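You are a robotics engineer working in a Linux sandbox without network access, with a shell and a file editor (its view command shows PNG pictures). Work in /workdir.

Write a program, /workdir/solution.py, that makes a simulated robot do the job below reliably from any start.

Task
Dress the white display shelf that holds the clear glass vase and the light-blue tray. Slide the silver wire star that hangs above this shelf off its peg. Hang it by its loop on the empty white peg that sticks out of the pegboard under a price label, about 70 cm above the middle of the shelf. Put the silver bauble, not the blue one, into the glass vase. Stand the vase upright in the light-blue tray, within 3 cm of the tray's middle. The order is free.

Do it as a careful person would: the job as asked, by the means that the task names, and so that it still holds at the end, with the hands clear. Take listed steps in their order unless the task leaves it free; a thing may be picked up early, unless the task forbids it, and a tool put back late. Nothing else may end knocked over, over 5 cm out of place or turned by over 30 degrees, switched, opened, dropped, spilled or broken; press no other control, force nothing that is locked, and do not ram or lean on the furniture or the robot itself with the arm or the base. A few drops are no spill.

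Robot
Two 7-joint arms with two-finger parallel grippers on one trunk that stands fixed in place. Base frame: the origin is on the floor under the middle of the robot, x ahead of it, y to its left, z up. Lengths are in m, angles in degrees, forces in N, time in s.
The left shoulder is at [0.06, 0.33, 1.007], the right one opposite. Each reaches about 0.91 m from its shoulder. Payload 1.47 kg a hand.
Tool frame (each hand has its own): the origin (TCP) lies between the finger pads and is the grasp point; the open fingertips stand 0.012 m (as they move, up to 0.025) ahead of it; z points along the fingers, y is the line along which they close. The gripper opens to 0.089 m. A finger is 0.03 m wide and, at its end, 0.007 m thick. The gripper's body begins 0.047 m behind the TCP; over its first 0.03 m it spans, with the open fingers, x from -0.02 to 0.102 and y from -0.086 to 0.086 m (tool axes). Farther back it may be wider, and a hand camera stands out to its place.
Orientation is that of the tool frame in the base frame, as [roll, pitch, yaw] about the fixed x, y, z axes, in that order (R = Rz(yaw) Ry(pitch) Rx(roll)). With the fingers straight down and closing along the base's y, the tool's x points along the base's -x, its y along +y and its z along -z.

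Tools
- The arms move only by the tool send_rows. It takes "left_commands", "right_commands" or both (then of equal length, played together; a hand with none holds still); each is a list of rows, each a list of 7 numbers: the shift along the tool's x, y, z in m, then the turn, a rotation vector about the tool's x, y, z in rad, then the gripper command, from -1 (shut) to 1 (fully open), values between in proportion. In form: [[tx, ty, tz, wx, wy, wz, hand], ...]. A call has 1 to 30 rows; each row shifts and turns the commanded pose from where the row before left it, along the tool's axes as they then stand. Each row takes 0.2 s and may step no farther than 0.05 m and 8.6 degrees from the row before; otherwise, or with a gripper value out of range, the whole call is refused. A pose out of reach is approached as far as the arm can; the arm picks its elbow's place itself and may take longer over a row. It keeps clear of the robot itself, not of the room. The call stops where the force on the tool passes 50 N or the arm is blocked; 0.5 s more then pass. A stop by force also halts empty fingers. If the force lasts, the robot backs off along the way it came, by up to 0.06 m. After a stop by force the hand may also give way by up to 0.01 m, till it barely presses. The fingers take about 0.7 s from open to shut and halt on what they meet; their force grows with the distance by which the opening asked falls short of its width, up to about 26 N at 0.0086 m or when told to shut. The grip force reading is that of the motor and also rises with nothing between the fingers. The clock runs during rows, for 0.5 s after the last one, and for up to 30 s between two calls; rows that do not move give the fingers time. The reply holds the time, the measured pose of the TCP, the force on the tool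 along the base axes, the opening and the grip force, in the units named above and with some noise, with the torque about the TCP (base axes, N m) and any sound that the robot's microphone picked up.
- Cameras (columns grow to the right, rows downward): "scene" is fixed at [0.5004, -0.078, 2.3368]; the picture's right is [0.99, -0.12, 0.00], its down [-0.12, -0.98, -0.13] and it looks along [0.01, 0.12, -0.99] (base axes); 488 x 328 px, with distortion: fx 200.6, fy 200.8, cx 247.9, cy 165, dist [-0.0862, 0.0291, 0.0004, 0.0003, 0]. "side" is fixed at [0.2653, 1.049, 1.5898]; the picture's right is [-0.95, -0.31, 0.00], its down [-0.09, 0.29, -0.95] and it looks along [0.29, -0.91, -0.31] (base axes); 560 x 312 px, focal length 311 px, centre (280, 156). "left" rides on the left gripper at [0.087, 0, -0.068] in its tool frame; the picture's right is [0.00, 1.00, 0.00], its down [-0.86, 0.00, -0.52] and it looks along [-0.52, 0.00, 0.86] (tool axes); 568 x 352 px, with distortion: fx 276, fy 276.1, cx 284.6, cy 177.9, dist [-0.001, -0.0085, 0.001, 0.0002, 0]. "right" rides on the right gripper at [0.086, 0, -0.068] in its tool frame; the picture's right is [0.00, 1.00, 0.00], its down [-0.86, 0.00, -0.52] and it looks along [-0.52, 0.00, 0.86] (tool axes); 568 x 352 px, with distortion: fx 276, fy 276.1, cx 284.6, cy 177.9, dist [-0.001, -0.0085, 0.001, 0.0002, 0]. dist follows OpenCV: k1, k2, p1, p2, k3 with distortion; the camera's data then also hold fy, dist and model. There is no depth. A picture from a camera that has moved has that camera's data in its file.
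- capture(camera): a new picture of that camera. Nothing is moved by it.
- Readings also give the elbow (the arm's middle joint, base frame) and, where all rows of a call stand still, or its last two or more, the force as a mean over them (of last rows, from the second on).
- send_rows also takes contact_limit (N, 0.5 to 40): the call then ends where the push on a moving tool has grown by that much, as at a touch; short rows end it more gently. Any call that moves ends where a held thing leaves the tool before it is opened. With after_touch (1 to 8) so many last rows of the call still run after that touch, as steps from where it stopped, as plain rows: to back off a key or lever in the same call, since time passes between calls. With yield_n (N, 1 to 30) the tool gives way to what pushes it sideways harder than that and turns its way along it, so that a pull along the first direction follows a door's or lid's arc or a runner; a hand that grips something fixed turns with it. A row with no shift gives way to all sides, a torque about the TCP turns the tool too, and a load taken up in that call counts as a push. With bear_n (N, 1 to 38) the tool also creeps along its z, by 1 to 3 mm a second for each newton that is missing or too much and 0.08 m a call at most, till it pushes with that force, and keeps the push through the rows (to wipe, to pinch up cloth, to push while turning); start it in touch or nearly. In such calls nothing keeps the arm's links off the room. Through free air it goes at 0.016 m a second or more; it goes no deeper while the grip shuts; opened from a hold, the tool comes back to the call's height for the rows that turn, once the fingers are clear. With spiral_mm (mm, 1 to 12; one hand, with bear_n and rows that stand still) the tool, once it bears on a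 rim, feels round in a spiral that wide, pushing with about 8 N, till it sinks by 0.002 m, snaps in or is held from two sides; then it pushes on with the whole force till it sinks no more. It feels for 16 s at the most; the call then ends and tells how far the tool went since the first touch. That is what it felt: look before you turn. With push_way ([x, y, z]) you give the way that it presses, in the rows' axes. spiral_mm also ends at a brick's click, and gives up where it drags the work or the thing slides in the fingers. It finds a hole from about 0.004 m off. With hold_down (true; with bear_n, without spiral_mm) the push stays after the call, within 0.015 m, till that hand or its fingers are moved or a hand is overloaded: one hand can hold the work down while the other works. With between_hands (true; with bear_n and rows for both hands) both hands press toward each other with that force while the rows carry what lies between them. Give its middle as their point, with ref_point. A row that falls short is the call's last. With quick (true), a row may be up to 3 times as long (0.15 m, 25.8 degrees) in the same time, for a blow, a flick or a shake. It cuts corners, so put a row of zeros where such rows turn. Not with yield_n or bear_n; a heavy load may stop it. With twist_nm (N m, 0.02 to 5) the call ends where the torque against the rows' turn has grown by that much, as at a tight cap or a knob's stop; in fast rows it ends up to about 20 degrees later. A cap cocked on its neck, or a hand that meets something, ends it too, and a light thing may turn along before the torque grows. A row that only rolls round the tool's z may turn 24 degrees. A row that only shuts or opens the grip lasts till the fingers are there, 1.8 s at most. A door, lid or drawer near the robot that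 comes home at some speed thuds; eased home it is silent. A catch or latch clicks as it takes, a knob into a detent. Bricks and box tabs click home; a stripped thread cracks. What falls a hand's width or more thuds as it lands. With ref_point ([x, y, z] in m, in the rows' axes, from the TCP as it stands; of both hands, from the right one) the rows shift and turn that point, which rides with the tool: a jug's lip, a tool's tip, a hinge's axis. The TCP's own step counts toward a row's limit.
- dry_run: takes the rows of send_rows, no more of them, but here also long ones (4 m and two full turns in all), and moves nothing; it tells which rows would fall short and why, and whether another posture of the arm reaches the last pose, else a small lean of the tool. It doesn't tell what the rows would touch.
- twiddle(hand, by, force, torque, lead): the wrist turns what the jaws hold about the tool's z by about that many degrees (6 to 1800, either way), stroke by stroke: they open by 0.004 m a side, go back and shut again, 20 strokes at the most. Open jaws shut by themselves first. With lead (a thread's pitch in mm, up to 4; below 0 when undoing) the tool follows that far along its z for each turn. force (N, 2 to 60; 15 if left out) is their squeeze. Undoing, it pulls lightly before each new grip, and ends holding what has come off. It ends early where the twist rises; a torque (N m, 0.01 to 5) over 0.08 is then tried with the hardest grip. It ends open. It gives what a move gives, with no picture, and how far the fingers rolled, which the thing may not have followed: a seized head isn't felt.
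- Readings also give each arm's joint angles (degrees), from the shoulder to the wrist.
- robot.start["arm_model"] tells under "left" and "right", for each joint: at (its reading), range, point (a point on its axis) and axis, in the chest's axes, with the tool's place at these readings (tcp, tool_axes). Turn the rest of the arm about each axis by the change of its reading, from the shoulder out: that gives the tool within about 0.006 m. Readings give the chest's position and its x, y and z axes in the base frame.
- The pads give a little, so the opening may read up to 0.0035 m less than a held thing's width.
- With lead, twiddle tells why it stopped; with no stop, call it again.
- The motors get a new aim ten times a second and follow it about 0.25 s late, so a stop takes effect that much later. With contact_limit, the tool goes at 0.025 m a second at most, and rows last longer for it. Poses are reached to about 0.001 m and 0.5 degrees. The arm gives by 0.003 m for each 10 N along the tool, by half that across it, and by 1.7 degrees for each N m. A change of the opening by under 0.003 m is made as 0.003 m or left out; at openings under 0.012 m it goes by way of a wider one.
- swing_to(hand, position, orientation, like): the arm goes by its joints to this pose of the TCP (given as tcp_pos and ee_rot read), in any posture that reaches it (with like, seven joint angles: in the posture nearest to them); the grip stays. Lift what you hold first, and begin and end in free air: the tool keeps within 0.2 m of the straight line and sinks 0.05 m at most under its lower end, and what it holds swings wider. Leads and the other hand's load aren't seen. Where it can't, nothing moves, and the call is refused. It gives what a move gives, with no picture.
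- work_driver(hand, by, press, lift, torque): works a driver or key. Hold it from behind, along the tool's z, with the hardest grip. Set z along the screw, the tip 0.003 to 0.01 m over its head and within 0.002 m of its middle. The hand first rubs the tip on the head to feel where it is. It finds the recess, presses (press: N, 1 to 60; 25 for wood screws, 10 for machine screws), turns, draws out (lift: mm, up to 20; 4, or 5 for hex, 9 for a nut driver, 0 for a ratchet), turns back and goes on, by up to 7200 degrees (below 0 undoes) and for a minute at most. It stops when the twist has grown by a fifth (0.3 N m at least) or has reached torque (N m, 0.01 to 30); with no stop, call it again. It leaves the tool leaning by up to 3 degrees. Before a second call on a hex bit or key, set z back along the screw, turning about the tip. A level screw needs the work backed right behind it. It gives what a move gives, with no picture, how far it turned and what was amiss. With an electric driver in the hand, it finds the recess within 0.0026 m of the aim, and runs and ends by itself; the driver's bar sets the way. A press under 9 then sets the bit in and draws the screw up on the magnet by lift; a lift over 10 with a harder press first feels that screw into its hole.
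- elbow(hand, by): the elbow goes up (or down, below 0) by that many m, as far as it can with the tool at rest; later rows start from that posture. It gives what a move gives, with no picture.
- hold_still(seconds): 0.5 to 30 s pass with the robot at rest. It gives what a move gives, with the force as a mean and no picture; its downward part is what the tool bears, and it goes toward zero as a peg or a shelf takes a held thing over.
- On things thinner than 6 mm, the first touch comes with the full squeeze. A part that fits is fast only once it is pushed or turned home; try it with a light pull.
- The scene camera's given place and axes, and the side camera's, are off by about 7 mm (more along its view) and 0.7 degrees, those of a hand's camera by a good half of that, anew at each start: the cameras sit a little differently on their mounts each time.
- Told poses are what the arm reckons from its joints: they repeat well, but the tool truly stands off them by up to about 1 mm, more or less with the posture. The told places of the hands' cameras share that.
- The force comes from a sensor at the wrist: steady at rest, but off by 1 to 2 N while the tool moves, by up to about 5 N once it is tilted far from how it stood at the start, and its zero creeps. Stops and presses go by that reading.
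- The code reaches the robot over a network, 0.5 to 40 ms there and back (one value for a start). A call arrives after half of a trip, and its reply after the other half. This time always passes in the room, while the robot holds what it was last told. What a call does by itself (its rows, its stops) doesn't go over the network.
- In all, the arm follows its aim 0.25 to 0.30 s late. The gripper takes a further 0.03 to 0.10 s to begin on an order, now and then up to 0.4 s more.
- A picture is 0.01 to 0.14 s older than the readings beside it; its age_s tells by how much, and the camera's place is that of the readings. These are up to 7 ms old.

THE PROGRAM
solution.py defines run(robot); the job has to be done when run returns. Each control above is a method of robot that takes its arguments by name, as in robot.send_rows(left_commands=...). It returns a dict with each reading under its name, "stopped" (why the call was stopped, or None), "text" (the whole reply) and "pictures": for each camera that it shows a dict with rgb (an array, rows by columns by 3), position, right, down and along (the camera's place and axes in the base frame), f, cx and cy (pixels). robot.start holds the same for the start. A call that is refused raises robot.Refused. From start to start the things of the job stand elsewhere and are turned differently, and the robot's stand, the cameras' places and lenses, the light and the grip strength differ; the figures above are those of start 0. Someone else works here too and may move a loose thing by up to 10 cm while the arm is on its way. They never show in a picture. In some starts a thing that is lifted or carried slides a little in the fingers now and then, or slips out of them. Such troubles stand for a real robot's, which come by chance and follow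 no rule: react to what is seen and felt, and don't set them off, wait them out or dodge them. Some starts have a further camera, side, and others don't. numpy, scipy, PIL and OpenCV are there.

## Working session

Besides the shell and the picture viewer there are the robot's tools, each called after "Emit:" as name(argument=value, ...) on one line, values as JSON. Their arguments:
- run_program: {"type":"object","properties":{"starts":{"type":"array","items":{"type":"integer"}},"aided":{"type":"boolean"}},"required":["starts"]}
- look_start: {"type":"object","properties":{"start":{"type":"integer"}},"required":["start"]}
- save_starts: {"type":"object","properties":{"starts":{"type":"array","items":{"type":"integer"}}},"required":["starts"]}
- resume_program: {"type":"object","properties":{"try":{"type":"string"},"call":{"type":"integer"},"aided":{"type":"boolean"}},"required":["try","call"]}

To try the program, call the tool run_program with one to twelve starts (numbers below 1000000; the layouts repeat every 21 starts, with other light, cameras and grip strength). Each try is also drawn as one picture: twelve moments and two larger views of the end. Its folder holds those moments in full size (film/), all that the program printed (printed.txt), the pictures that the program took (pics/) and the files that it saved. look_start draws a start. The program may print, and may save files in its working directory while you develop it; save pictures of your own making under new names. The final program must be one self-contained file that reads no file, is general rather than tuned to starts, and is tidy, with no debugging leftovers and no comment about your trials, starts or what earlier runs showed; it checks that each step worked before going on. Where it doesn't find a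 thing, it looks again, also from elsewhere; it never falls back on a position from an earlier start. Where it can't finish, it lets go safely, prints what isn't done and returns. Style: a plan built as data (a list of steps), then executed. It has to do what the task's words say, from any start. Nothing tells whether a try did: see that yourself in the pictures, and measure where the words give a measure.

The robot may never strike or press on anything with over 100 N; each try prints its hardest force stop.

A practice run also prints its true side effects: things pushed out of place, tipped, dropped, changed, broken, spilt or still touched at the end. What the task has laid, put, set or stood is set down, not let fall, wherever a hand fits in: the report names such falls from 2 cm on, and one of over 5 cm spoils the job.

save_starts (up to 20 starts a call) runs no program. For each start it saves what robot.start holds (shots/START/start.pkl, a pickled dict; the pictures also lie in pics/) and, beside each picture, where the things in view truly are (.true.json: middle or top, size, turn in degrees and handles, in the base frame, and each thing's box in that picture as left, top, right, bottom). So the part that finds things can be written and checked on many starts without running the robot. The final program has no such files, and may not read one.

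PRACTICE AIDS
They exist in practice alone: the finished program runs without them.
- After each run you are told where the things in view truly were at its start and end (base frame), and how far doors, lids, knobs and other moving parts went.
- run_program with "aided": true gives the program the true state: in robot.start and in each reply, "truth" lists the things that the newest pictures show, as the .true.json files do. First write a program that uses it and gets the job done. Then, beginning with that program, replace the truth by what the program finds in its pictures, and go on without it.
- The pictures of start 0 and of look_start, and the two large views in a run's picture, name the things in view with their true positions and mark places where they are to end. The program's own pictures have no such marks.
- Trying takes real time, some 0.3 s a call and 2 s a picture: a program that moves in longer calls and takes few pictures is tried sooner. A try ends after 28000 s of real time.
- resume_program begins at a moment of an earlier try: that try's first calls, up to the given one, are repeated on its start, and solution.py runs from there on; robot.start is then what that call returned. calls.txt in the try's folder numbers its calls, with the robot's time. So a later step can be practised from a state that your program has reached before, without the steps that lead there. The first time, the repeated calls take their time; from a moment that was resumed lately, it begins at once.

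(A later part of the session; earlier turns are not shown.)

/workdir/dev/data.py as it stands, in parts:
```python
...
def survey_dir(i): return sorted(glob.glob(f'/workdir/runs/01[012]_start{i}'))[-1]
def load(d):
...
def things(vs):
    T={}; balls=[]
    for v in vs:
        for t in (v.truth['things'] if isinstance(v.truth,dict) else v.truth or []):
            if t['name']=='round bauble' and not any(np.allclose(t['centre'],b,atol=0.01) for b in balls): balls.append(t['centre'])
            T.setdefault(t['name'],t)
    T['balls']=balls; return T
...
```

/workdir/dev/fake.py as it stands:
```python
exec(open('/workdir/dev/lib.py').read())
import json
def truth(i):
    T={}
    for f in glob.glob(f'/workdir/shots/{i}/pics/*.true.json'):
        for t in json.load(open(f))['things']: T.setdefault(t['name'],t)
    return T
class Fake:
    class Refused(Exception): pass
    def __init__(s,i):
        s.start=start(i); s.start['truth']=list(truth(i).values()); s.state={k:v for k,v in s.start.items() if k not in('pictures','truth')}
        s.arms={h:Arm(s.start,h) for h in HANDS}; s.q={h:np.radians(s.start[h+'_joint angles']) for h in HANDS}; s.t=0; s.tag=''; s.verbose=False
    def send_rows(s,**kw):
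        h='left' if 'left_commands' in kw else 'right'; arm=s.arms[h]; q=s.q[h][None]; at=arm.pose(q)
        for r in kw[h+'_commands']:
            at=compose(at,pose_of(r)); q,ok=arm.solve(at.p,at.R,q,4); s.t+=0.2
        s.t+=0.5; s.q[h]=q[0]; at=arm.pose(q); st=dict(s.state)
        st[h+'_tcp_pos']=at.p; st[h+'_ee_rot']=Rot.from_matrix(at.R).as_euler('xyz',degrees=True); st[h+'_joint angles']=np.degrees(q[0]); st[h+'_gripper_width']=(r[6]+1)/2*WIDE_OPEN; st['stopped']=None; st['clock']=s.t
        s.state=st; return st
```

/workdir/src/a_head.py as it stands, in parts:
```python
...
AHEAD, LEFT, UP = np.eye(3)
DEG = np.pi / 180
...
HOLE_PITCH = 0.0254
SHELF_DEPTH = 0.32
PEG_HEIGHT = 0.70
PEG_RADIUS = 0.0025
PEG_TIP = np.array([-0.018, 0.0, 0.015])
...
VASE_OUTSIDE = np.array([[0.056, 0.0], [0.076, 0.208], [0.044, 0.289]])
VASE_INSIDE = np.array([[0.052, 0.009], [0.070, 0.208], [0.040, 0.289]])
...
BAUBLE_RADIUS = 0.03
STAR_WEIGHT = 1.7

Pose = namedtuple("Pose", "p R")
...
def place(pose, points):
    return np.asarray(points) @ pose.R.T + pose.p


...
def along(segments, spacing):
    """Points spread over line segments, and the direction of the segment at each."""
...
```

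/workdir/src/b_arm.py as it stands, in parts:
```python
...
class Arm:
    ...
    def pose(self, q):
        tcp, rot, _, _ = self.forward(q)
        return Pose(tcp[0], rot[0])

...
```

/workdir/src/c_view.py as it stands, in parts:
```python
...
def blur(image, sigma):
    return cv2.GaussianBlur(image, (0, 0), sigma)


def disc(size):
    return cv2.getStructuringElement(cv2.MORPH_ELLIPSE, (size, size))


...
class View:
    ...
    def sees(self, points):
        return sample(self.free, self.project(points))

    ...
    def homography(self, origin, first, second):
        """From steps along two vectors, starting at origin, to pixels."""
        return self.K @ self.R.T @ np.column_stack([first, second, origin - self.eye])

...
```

View /workdir/v/a.png

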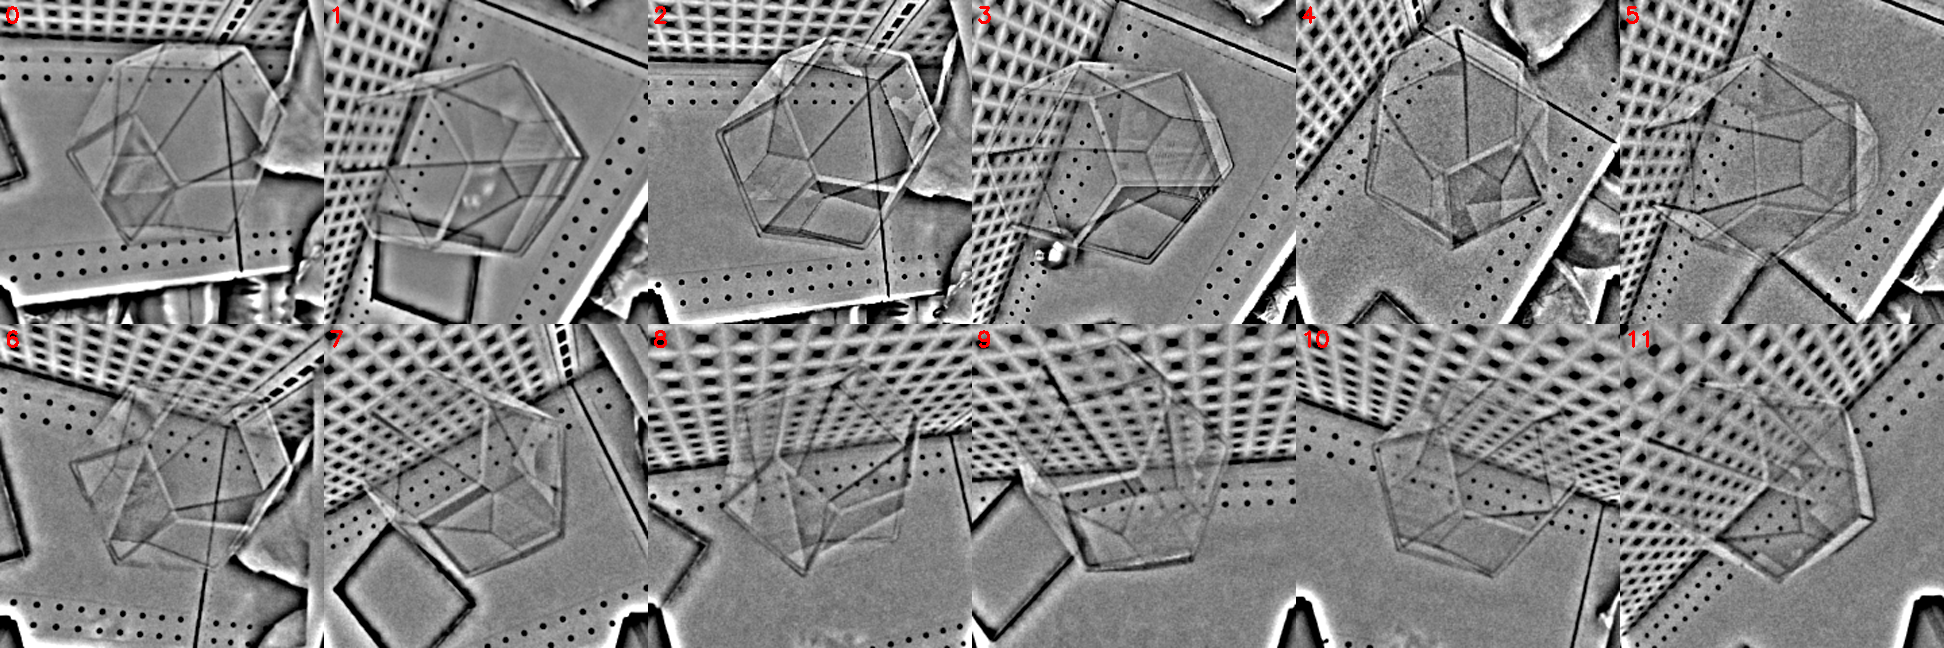

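```bash
cd /workdir; cat > src/d_find.py <<'E'
# ---------------------------------------------------------------- finding the things

Wall = namedtuple("Wall", "x shelf")
Sighting = namedtuple("Sighting", "pose score")


def hexagon(radius, height):
    angles = np.arange(6) * 60 * DEG
    return np.column_stack([radius * np.cos(angles), radius * np.sin(angles), np.full(6, height)])


def closed(corners):
    return list(zip(corners, np.roll(corners, 1, 0)))


def star_wires():
    """The star's wires around its middle as it hangs: outline, spokes and loop."""
    angles, radii = np.arange(10) * 36 * DEG, np.tile([STAR_RADIUS, STAR_RADIUS / 2], 5)
    corners = radii[:, None] * (np.outer(np.sin(angles), LEFT) + np.outer(np.cos(angles), UP))
    spokes = [(side * STAR_BULGE * AHEAD, corner) for side in (-1, 1) for corner in corners]
    loop = [(a * [1, side, 1], b * [1, side, 1]) for side in (-1, 1)
            for a, b in zip(STAR_LOOP, STAR_LOOP[1:])]
    return closed(corners) + spokes + loop


def peg_wires(length):
    """A peg's rod and turned-up tip, from where the rod bends."""
    return [(np.zeros(3), (length - 0.01) * AHEAD), (np.zeros(3), PEG_TIP)]


class Shape:
    """Lines by which a thing is known in a picture: wires, or dark and pale edges of glass."""

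    def __init__(self, lines, spacing, thickness=0.0, pale=()):
        self.thickness = thickness
        self.points, self.ways = along(list(lines) + list(pale), spacing)
        self.tones = np.ones(len(self.points), np.float32)
        self.tones[len(along(lines, spacing)[0]):] = -1


def vase_shape(spacing):
    foot, belly, neck = (hexagon(*ring) for ring in VASE_INSIDE)
    rim = hexagon(*(VASE_INSIDE[-1] + VASE_OUTSIDE[-1]) / 2)
    edges = closed(foot) + closed(belly) + list(zip(foot, belly)) + list(zip(belly, neck))
    return Shape(edges, spacing, pale=closed(rim))


def without_pattern(view, wall):
    """The picture's relative brightness, less the pegboard's repeating pattern where that shows."""
    if "plain" not in view.maps:
        gray = np.log(np.maximum(blur(view.gray, 0.6), 0.1 * view.level))
        H = view.homography(np.array([wall.x, 0, wall.shelf]), HOLE_PITCH * LEFT, HOLE_PITCH * UP)
        flags = cv2.INTER_CUBIC | cv2.WARP_INVERSE_MAP
        steps = [(1, 0), (0, 1), (1, 1), (1, -1), (2, 1), (1, -2)]
        others = [cv2.warpPerspective(gray, H @ [[1, 0, s * a], [0, 1, s * b], [0, 0, 1]] @ np.linalg.inv(H),
                                      view.size, flags=flags, borderMode=cv2.BORDER_REPLICATE)
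                  for a, b in steps for s in (-1, 1)]
        columns, rows = np.meshgrid(*map(np.arange, view.size))
        _, height, ahead = np.moveaxis(np.dstack([columns, rows, rows * 0 + 1]) @ np.linalg.inv(H).T, -1, 0)
        board = blur(np.float32((ahead > 0) & (height > ahead)), 3)
        view.maps["plain"] = gray - board * np.median(others, 0) - (1 - board) * blur(gray, 6)
    return view.maps["plain"]


def line_field(view, wall, shape, near):
    """Two maps that tell how clearly, and at which doubled angle, a line runs through each pixel."""
    image, sigma, faint = without_pattern(view, wall), 1.3, 0.008
    if shape.thickness:
        sigma = max(1.2, 0.45 * shape.thickness * view.f / np.linalg.norm(near - view.eye))
        image, faint = -np.minimum(np.abs(image), 0.15), 0.012
    image = blur(image, sigma)
    xx, yy, xy = (cv2.Sobel(image, -1, *order, scale=sigma**2 / 4) for order in ((2, 0), (0, 2), (1, 1)))
    field = np.dstack([yy - xx, -2 * xy])
    return field * (view.free / np.sqrt(blur((field**2).sum(-1), 3 * sigma) + faint**2))[..., None]


def lines_in(view, shape, p, R):
    """Pixels of a shape's points in each pose, and the cosine and sine of their doubled angles."""
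    to_camera = np.float32(view.R.T @ R).transpose(0, 2, 1)
    points = np.float32(shape.points) @ to_camera + np.float32((p - view.eye) @ view.R)[:, None]
    ways = np.float32(shape.ways) @ to_camera
    flat = points[..., :2] / np.maximum(points[..., 2:], 1e-3)
    du, dv = np.moveaxis(ways[..., :2] - flat * ways[..., 2:], -1, 0)
    weight = shape.tones / (du * du + dv * dv + 0.03)
    return flat * view.f + np.float32(view.centre), (du * du - dv * dv) * weight, 2 * du * dv * weight


def rough_scores(view, field, shape, p, R, tolerance):
    """How well lines run within some pixels of the shape's, for very many poses."""
    angles = np.arange(8) * np.pi / 4
    maps = np.zeros((8, view.size[1] + 2, view.size[0] + 2), np.float32)
    for layer, angle in zip(maps, angles):
        strength = blur(field @ np.float32([np.cos(angle), np.sin(angle)]), 1.0)
        strength = blur(cv2.dilate(strength, disc(2 * tolerance + 1)), tolerance / 2)
        layer[1:-1, 1:-1] = strength
    maps -= maps.mean(0)
    scores = []
    for k in range(0, len(p), 5000):
        uv, cos, sin = lines_in(view, shape, p[k:k + 5000], R[k:k + 5000])
        u, v = np.moveaxis(np.clip(uv + 1.5, 0, np.add(view.size, 1)).astype(int), -1, 0)
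        scores.append(maps[np.round(np.arctan2(sin, cos) * 4 / np.pi).astype(int), v, u].mean(1))
    return np.concatenate(scores)


def fine_scores(view, field, shape, p, R):
    uv, cos, sin = lines_in(view, shape, p, R)
    seen = cv2.remap(field, uv, None, cv2.INTER_LINEAR)
    return (seen[..., 0] * cos + seen[..., 1] * sin).mean(1)


def settle(views, fields, shape, pose, spread, rounds=12):
    """The best fit near a pose. Spread gives the doubt in its three shifts and three turns."""
    random, spread = np.random.default_rng(0), np.array(spread, float)
    best, scatter = np.zeros(6), np.diag(spread)
    for _ in range(rounds):
        tries = best + np.vstack([np.zeros(6), random.normal(size=(300, 6)) @ scatter])
        p, R = pose.p + tries[:, :3], Rot.from_rotvec(tries[:, 3:]).as_matrix() @ pose.R
        scores = sum(fine_scores(view, field, shape, p, R) for view, field in zip(views, fields))
        order = np.argsort(-scores)
        best = tries[order[0]]
        elite = tries[order[:16]] - best
        scatter = np.linalg.cholesky(elite.T @ elite / 16 + np.diag((0.03 * spread) ** 2 + 1e-18)).T
    found = Pose(p[order[0]], R[order[0]])
    seen = sum(view.sees(place(found, shape.points)).mean() for view in views)
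    return Sighting(found, scores[order[0]] / max(seen, 0.7 * min(len(views), 2)))


def search(views, wall, rough, fine, p, R, spread, tolerance=4, count=8):
    """The best fits of a shape, beginning from the most promising of many poses."""
    fields = [line_field(view, wall, fine, p.mean(0)) for view in views]
    scores = sum(rough_scores(view, field, rough, p, R, tolerance) for view, field in zip(views, fields))
    found = []
    for _ in range(count):
        i = np.argmax(scores)
        found.append(settle(views, fields, fine, Pose(p[i], R[i]), spread, rounds=6))
        twist = np.abs(R - R[i]).max((1, 2))
        scores[(np.linalg.norm(p - p[i], axis=1) < 0.015) & (twist < 0.2)] = -np.inf
    return sorted(found, key=lambda sighting: -sighting.score)


def refit(views, wall, shape, pose, spread):
    fields = [line_field(view, wall, shape, pose.p) for view in views]
    return settle(views, fields, shape, pose, spread)


def grid(*ranges):
    return np.stack(np.meshgrid(*ranges, indexing="ij"), -1).reshape(-1, len(ranges))


def shelf_area(wall, step, margin, near=None, within=0.0):
    """Places on the shelf that are that far from its back, and near a place if one is given."""
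    places = grid(np.arange(wall.x - SHELF_DEPTH, wall.x - margin, step), np.arange(-0.8, 0.8, step),
                  [wall.shelf])
    return places if near is None else places[np.linalg.norm((places - near)[:, :2], axis=1) <= within]


def find_vase(views, wall, near=None, within=0.0):
    """The upright vase's foot."""
    step = 0.008 if near is None else 0.005
    places, yaws = shelf_area(wall, step, 0.06, near, within), np.arange(0, 60, 7.5) * DEG
    p = np.repeat(places, len(yaws), 0)
    R = np.tile(Rot.from_euler("z", yaws).as_matrix(), (len(places), 1, 1))
    shape = vase_shape(0.008)
    best = search(views, wall, vase_shape(0.03), shape, p, R, [0.004, 0.004, 0, 0, 0, 3 * DEG])[0]
    return refit(views, wall, shape, best.pose, [0.001, 0.001, 0.001, 0, 0, DEG])


def find_star(views, wall):
    """The middle of the star, hanging flat in front of the pegboard."""
    p = grid(wall.x - np.arange(0.04, 0.32, 0.02), np.arange(-0.6, 0.8, 0.012),
             wall.shelf + np.arange(0.25, 0.7, 0.012))
    R = np.broadcast_to(np.eye(3), (len(p), 3, 3))
    rough = Shape(star_wires()[:20], 0.06, STAR_WIRE)
    best = search(views, wall, rough, STAR, p, R, [0.008, 0.005, 0.005, DEG, DEG, 2 * DEG], 5, 4)[0]
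    return refit(views, wall, STAR, best.pose, [0.002, 0.002, 0.002, DEG, DEG, DEG])


def fit_peg(views, wall, near):
    """Where the rod of the peg that runs near a place bends up into its tip."""
    def fit(length):
        bend = Pose(np.array([wall.x - length, near[1], near[2]]), np.eye(3))
        return Shape(peg_wires(length), 0.003, 2 * PEG_RADIUS), bend

    rod, bend = fit(0.15)
    near = refit(views, wall, rod, bend, [0, 0.003, 0.003, 0, 0, 0]).pose.p
    fields = [line_field(view, wall, rod, near) for view in views]
    lengths = np.arange(0.10, 0.36, 0.001)
    totals = []
    for length in lengths:
        shape, bend = fit(length)
        score = sum(fine_scores(view, field, shape, bend.p[None], bend.R[None])[0]
                    for view, field in zip(views, fields))
        totals.append((score - 0.25 * len(views)) * len(shape.points))
    shape, bend = fit(lengths[np.argmax(totals)])
    return settle(views, fields, shape, bend, [0.001, 0.001, 0.001, 0, 0, 0], rounds=5)


def find_pegs(views, wall):
    """Rods that stick out of the pegboard at about the height that the task names."""
    p = grid([wall.x - 0.18], np.arange(-0.6, 0.8, 0.004),
             wall.shelf + PEG_HEIGHT + np.arange(-0.1, 0.1, 0.004))
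    R = np.broadcast_to(np.eye(3), (len(p), 3, 3))
    rod = Shape(peg_wires(0.18)[:1], 0.005, 2 * PEG_RADIUS)
    return search(views, wall, rod, rod, p, R, [0, 0.002, 0.002, 0, 0, 0], 2, 10)


STAR = Shape(star_wires(), 0.008, STAR_WIRE)
E
python3 - <<'E'
s=open('src/a_head.py').read()
s=s.replace('''STAR_WEIGHT = 1.7
''','''STAR_RADIUS = 0.203
STAR_BULGE = 0.026
STAR_WIRE = 0.004
STAR_LOOP = np.array([[0, 0.004, 0.203], [0, 0.0135, 0.2535], [0, 0, 0.266]])
STAR_WEIGHT = 1.7
''')
open('src/a_head.py','w').write(s)
E
cat > dev/u5.py <<'E'
exec(open('/workdir/dev/data.py').read())
def verr(s,t): 
    y=np.degrees(np.arctan2(s.pose.R[1,0],s.pose.R[0,0])); return '%s %+.0f° s%.2f'%(((s.pose.p-[*t['centre'][:2],0.76])*1000).round().astype(int),(y-t['yaw']+30)%60-30,s.score)
for i in range(21):
    vs,m,b=load(survey_dir(i)); T=things(vs); wall=Wall(b[0],0.76); t=T['faceted glass vase']; t0=time.time()
    s=find_vase([v for v in vs if v.tag=='shelf'],wall); t1=time.time()
    cl=[v for v in vs if v.tag=='vase']; c=np.array([*t['centre'][:2],0.76])+[0.02,0.03,0]
    s2=find_vase(cl,wall,c,0.13); t2=time.time(); s3=find_vase(cl[:1],wall,c,0.13); s4=find_vase(cl[1:],wall,c,0.13)
    no=find_vase(cl,wall,c+[0,0.2,0],0.13)
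    print(i,verr(s,t),'|',verr(s2,t),'|',verr(s3,t),'|',verr(s4,t),'| null %.2f'%no.score,'%.1f %.1f'%(t1-t0,t2-t1),flush=True)
E
python3 dev/u5.py
```

```text
0 [-1  0  2] -0° s0.50 | [-1  0 -1] -0° s0.61 | [ 0 -1 -2] -0° s0.60 | [-1  0 -1] -0° s0.63 | null 0.15 2.4 0.8
1 [0 0 1] -0° s0.52 | [ 0  0 -1] +0° s0.57 | [ 1  0 -1] -0° s0.55 | [ 0  0 -2] +0° s0.64 | null 0.17 2.2 0.7
2 [1 0 0] +0° s0.41 | [0 0 0] -0° s0.47 | [ 0  0 -1] -0° s0.52 | [1 0 0] +0° s0.44 | null 0.10 2.5 0.7
3 [-1 -1  0] -0° s0.51 | [-2  0  1] -0° s0.61 | [-1  0  0] -0° s0.69 | [-1  0  0] -0° s0.55 | null 0.14 2.2 0.8
4 [0 0 0] +0° s0.39 | [0 0 1] +0° s0.45 | [ 0 -1 -2] +0° s0.50 | [ 2  1 -1] +0° s0.46 | null 0.10 1.9 0.6
5 [ 0 -1  0] +0° s0.49 | [ 0 -1  0] +0° s0.60 | [ 0 -1  0] -0° s0.64 | [ 0 -1  0] +0° s0.58 | null 0.09 2.5 0.8
6 [-1  0  2] -0° s0.47 | [-2  0  0] -0° s0.54 | [-2  0 -1] +0° s0.55 | [-1  0  0] +0° s0.55 | null 0.15 2.2 0.7
7 [0 0 0] -1° s0.55 | [-1  1  1] -0° s0.58 | [-1  1  0] -0° s0.59 | [-1  1  1] -0° s0.57 | null 0.16 2.2 0.8
8 [-1 -1  0] +0° s0.51 | [-1  0 -1] +0° s0.61 | [-1  0 -1] +0° s0.65 | [ 0  0 -1] +0° s0.58 | null 0.13 2.3 0.8
9 [-1 -1  0] -0° s0.55 | [ 0 -1 -1] -0° s0.53 | [-1 -1 -1] -0° s0.56 | [ 1 -1 -1] -0° s0.52 | null 0.10 2.3 0.8
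10 [0 2 1] -0° s0.55 | [0 1 1] +0° s0.56 | [ 0  0 -1] +0° s0.59 | [0 1 0] +0° s0.59 | null 0.16 2.2 0.7
11 [-1  0  2] -0° s0.64 | [-1  0  1] +0° s0.61 | [-1  0  1] -0° s0.63 | [-1  0  0] +1° s0.62 | null 0.11 2.4 0.8
12 [ 1  0 -1] -1° s0.45 | [0 0 1] -0° s0.47 | [ 0  0 -1] -1° s0.51 | [0 0 3] +0° s0.49 | null 0.14 2.1 0.8
13 [-1  0  0] +0° s0.64 | [-1  0 -1] +0° s0.55 | [-1  1  1] +0° s0.62 | [-1  0  0] +0° s0.52 | null 0.11 2.4 0.8
14 [ 0  1 -1] -0° s0.47 | [ 0  1 -1] +0° s0.47 | [ 0  1 -1] -0° s0.51 | [ 0  1 -1] +1° s0.45 | null 0.12 2.6 0.9
15 [-1  1  2] -1° s0.51 | [ 0  0 -1] -0° s0.55 | [-1  1  0] -1° s0.58 | [-1  0 -1] +0° s0.57 | null 0.13 2.3 0.9
16 [1 1 0] -0° s0.42 | [ 0  0 -1] +0° s0.41 | [0 1 2] -0° s0.41 | [ 0 -1  0] +0° s0.43 | null 0.11 2.3 0.7
17 [ 2 -1 -1] -0° s0.48 | [ 1 -1  1] -0° s0.49 | [ 1 -1  0] -0° s0.54 | [ 1 -1  3] +0° s0.46 | null 0.14 2.3 0.8
18 [0 0 1] -1° s0.35 | [ 0  0 -1] -0° s0.45 | [0 0 0] -0° s0.51 | [-2 -1  3] +0° s0.40 | null 0.13 2.3 0.7
19 [ 0 -1  1] -1° s0.53 | [ 1 -1 -1] -0° s0.65 | [ 1  0 -1] -0° s0.66 | [ 0 -1  1] -0° s0.66 | null 0.11 2.2 0.8
20 [ 0 -1  0] +0° s0.52 | [ 0 -1 -1] +0° s0.55 | [ 0 -1 -1] +0° s0.57 | [ 0 -1 -2] +0° s0.57 | null 0.18 2.3 0.8
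```

```bash
cd /workdir; ls; ls src dev; wc -l src/*; cat src/a_head.py src/b_arm.py
```

```text
build.sh
dev
pics
runs
shots
solution.py
src
start0
tab.py
v
dev:
arm.py
base.py
data.py
dev
e1.py
e2.py
e3.py
e4.py
e5.py
f1.py
fake.py
fol.py
hdr.py
kin.py
lib.py
mont.py
mount0.pkl
runs
s1.py
t1.py
t10.py
t2.py
t3.py
t4.py
t5.py
t6.py
t7.py
t8.py
t9.py
tri.py
u1.py
u2.py
u3.py
u4.py
u5.py
vis0.py
wrap.py

src:
a_head.py
b_arm.py
c_view.py
d_find.py
e_rig.py
  110 src/a_head.py
  140 src/b_arm.py
  184 src/c_view.py
  207 src/d_find.py
  203 src/e_rig.py
  844 total
"""Dress the display shelf: vase into the tray, silver bauble into the vase, star onto the empty peg.

The hand cameras are calibrated on the pegboard's holes, and each thing is found by fitting its
shape to their pictures. Every move is tried on a model of the arms and the room before it is
made. The job itself is a list of steps, each with a check that tells whether it is done.
Lengths are in metres, angles in radians and forces in newtons, all in the robot's base frame.
"""

import itertools
import warnings
from collections import namedtuple

import cv2
import numpy as np
from scipy import ndimage
from scipy.optimize import least_squares, minimize
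from scipy.spatial.transform import Rotation as Rot

warnings.filterwarnings("ignore", message="Gimbal lock")

HANDS = ("left", "right")
AHEAD, LEFT, UP = np.eye(3)
DEG = np.pi / 180

# The robot.
STRAIGHT_ELBOW, FOLDED_ELBOW, FOLDED_WRIST = 25 * DEG, 170 * DEG, 158 * DEG
WIDE_OPEN = 0.089
CAMERA_PLACE = np.array([0.087, 0.0, -0.068])
CAMERA_AXES = np.array([[0.0, -0.856, -0.517], [1.0, 0.0, 0.0], [0.0, -0.517, 0.856]])

# The furniture.
HOLE_PITCH = 0.0254
SHELF_DEPTH = 0.32
PEG_HEIGHT = 0.70
PEG_RADIUS = 0.0025
PEG_TIP = np.array([-0.018, 0.0, 0.015])
BAY_EDGE = 0.53

# The things. The vase's rings are (corner radius, height) from foot to rim.
VASE_OUTSIDE = np.array([[0.056, 0.0], [0.076, 0.208], [0.044, 0.289]])
VASE_INSIDE = np.array([[0.052, 0.009], [0.070, 0.208], [0.040, 0.289]])
VASE_HEIGHT = VASE_OUTSIDE[-1, 1]
VASE_WEIGHT = 9.5
TRAY_SIZE = np.array([0.17, 0.14, 0.012])
TRAY_FLOOR = 0.002
BAUBLE_RADIUS = 0.03
STAR_RADIUS = 0.203
STAR_BULGE = 0.026
STAR_WIRE = 0.004
STAR_LOOP = np.array([[0, 0.004, 0.203], [0, 0.0135, 0.2535], [0, 0, 0.266]])
STAR_WEIGHT = 1.7

Pose = namedtuple("Pose", "p R")


class Trouble(Exception):
    """A step cannot go on as it was planned."""


def unit(v):
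    v = np.asarray(v, float)
    return v / np.linalg.norm(v, axis=-1, keepdims=True)


def turn(axis, angle):
    return Rot.from_rotvec(unit(axis) * angle).as_matrix()


def frame(z, x):
    """The rotation with this z axis whose x axis lies nearest to the given one."""
    z = unit(z)
    x = unit(x - z * np.dot(x, z))
    return np.column_stack([x, np.cross(z, x), z])


def shifted(pose, by):
    return Pose(pose.p + by, pose.R)


def compose(a, b):
    return Pose(a.p + a.R @ b.p, a.R @ b.R)


def inverse(pose):
    return Pose(-pose.R.T @ pose.p, pose.R.T)


def place(pose, points):
    return np.asarray(points) @ pose.R.T + pose.p


def angle_between(Ra, Rb):
    return Rot.from_matrix(Ra.T @ Rb).magnitude()


def along(segments, spacing):
    """Points spread over line segments, and the direction of the segment at each."""
    points, ways = [], []
    for a, b in segments:
        n = max(1, round(np.linalg.norm(b - a) / spacing))
        points.append(a + np.outer((np.arange(n) + 0.5) / n, b - a))
        ways.append(np.tile(unit(b - a), (n, 1)))
    return np.vstack(points), np.vstack(ways)


def rod_distance(points, a, b):
    """Distance of points from the segment between a and b."""
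    off, way = points - a, b - a
    share = np.clip((off * way).sum(-1) / ((way * way).sum(-1) + 1e-12), 0, 1)
    return np.linalg.norm(off - share[..., None] * way, axis=-1)
# ---------------------------------------------------------------- models of the robot and the room


def hand_balls(opening):
    """Balls (x, y, z, radius) in the tool frame that cover the hand."""
    half = opening / 2
    tip = np.sqrt(0.055**2 - (half - 0.008) ** 2) - 0.030
    balls = [(0.095, 0, -0.082, 0.031), (0.06, 0, -0.12, 0.022), (-0.047, 0, -0.135, 0.028),
             (0, 0, -0.17, 0.05), (0, 0, -0.21, 0.05), (0, 0, -0.255, 0.052)]
    for side in (-1, 1):
        for x in (-0.008, 0.008):
            balls += [(x, side * (half + 0.003), tip - 0.007, 0.008),
                      (x, side * (half + 0.005), tip - 0.022, 0.009)]
        balls += [(0, side * (half + 0.013), tip - 0.044, 0.018),
                  (0, side * (half + 0.020), -0.060, 0.023),
                  (0, side * 0.027, -0.095, 0.035), (0, side * 0.018, -0.13, 0.04)]
    return np.array(balls)


class Arm:
    """Kinematics of one arm, for many postures at once."""

    def __init__(self, start, hand):
        model = start["arm_model"][hand]
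        chest = np.array(start["chest axes"], float).T
        origin = np.array(start["chest position"], float)
        self.q0 = np.radians(model["at"])
        self.low, self.high = np.radians(model["range"]).T
        self.low[3], self.high[3], self.high[5] = STRAIGHT_ELBOW, FOLDED_ELBOW, FOLDED_WRIST
        self.points = np.array(model["point"]) @ chest.T + origin
        self.axes = unit(model["axis"]) @ chest.T
        self.tcp = chest @ np.array(model["tcp"]) + origin
        self.rot = Rot.from_matrix(chest @ np.array(model["tool_axes"]).T).as_matrix()
        self.skew = np.cross(np.eye(3)[None], self.axes[:, None])
        self.shoulder = self.points[0]

    def forward(self, q):
        """Tool position and rotation, and each joint's point and axis."""
        d = (np.atleast_2d(q) - self.q0)[..., None, None]
        turns = np.eye(3) + np.sin(d) * self.skew + (1 - np.cos(d)) * (self.skew @ self.skew)
        n = len(turns)
        R, t = np.tile(np.eye(3), (n, 1, 1)), np.zeros((n, 3))
        points, axes = np.empty((n, 7, 3)), np.empty((n, 7, 3))
        for j in range(7):
            points[:, j], axes[:, j] = R @ self.points[j] + t, R @ self.axes[j]
            R = R @ turns[:, j]
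            t = points[:, j] - R @ self.points[j]
        return R @ self.tcp + t, R @ self.rot, points, axes

    def pose(self, q):
        tcp, rot, _, _ = self.forward(q)
        return Pose(tcp[0], rot[0])

    def solve(self, p, R, q, rounds, ease=0.0):
        """Postures near q that reach the poses, and which of them do.

        With ease, the joints also drift away from their limits.
        """
        q = np.array(q, float)
        middle, half = (self.high + self.low) / 2, (self.high - self.low) / 2
        for k in range(rounds + 1):
            tcp, rot, points, axes = self.forward(q)
            twist = Rot.from_matrix(R @ rot.transpose(0, 2, 1)).as_rotvec()
            error = np.hstack([p - tcp, 0.3 * twist])
            if k == rounds:
                return q, np.abs(error).max(1) < 1e-3
            J = np.concatenate([np.cross(axes, tcp[:, None] - points), 0.3 * axes], 2)
            Jt = J.transpose(0, 2, 1)
            pull = -ease * ((q - middle) / half) ** 5 * (k < rounds - 5)
            rest = error[..., None] - Jt @ pull[..., None]
            step = pull + (J @ np.linalg.solve(Jt @ J + 1e-4 * np.eye(6), rest))[..., 0]
            step *= np.minimum(1, 0.5 / (np.abs(step).max(1, keepdims=True) + 1e-9))
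            q = np.clip(q + step, self.low + 0.03, self.high - 0.03)

    def slack(self, q):
        """How far the tightest joint is from its limit."""
        return np.minimum(q - self.low, self.high - q).min(-1)

    def awkwardness(self, q):
        """A cost for postures that leave little freedom for the next move."""
        return 0.6 * (((2 * q - self.low - self.high) / (self.high - self.low)) ** 2).sum(-1)

    def links(self, q):
        """Centres and radii of balls that cover the upper arm and the forearm."""
        _, _, points, axes = self.forward(q)
        top, elbow, wrist = points[:, 2], points[:, 3], points[:, 5]
        hinge, forearm, bend = axes[:, 3], axes[:, 4], axes[:, 5]
        forearm = forearm * np.sign(self.axes[4] @ (self.points[5] - self.points[3]))
        balls = [(0.4 * self.shoulder + 0.6 * top, 0.07), (0.15 * self.shoulder + 0.85 * top, 0.07),
                 (elbow, 0.065), (elbow + 0.08 * hinge, 0.06),
                 (wrist - 0.31 * forearm + 0.07 * hinge, 0.06),
                 (wrist - 0.24 * forearm + 0.02 * hinge, 0.065), (wrist - 0.17 * forearm, 0.06),
                 (wrist - 0.09 * forearm + 0.02 * bend, 0.06), (wrist + 0.05 * bend, 0.055),
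                 (wrist - 0.015 * bend, 0.055)]
        return np.stack([centre for centre, _ in balls], 1), np.array([r for _, r in balls])

    def rods(self, q):
        """The whole arm in one posture, as rods for the other arm to keep off."""
        tool, points = self.pose(q), self.forward(q)[2][0]
        wrist, palm, camera, *fingers = place(tool, [
            (0, 0, -0.25), (0, 0, -0.11), CAMERA_PLACE, (0, 0.05, -0.06), (0, -0.05, -0.06),
            (0, 0.045, 0), (0, -0.045, 0)])
        return [(self.shoulder, points[3], 0.11), (points[3], points[5], 0.10),
                (wrist, palm, 0.06), (palm, camera, 0.035), (*fingers[:2], 0.04),
                (*fingers[2:], 0.03)]


class Room:
    """Named obstacles: boxes (low corner, high corner) and rods (end, end, radius)."""

    def __init__(self, parts=()):
        self.parts = dict(parts)

    def without(self, *names):
        return Room((name, part) for name, part in self.parts.items() if name not in names)

    def plus(self, **parts):
        return Room({**self.parts, **parts})

    def gaps(self, centres, radii):
        """Distance of each ball from the nearest obstacle."""
        centres = np.asarray(centres, np.float32)
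        nearest = np.full(centres.shape[:-1], np.inf, np.float32)
        for shape in itertools.chain(*self.parts.values()):
            a, b = np.array(shape[:2], np.float32)
            if len(shape) == 3:
                distance = rod_distance(centres, a, b) - shape[2]
            else:
                out = np.maximum(a - centres, centres - b)
                distance = np.linalg.norm(np.maximum(out, 0), axis=-1) + np.minimum(out.max(-1), 0)
            nearest = np.minimum(nearest, distance)
        return nearest - radii


def trunk(arms):
    """The robot's base plate, mast, head and shoulder columns."""
    columns = [(arm.shoulder - 0.27 * UP, arm.shoulder, 0.07) for arm in arms]
    return columns + [((-0.15, -0.44, 0), (0.16, 0.44, 0.75)),
                      ((-0.1, 0, 0.7), (-0.1, 0, 1.5), 0.06),
                      ((-0.075, -0.04, 1.54), (-0.075, 0.04, 1.54), 0.115)]
```

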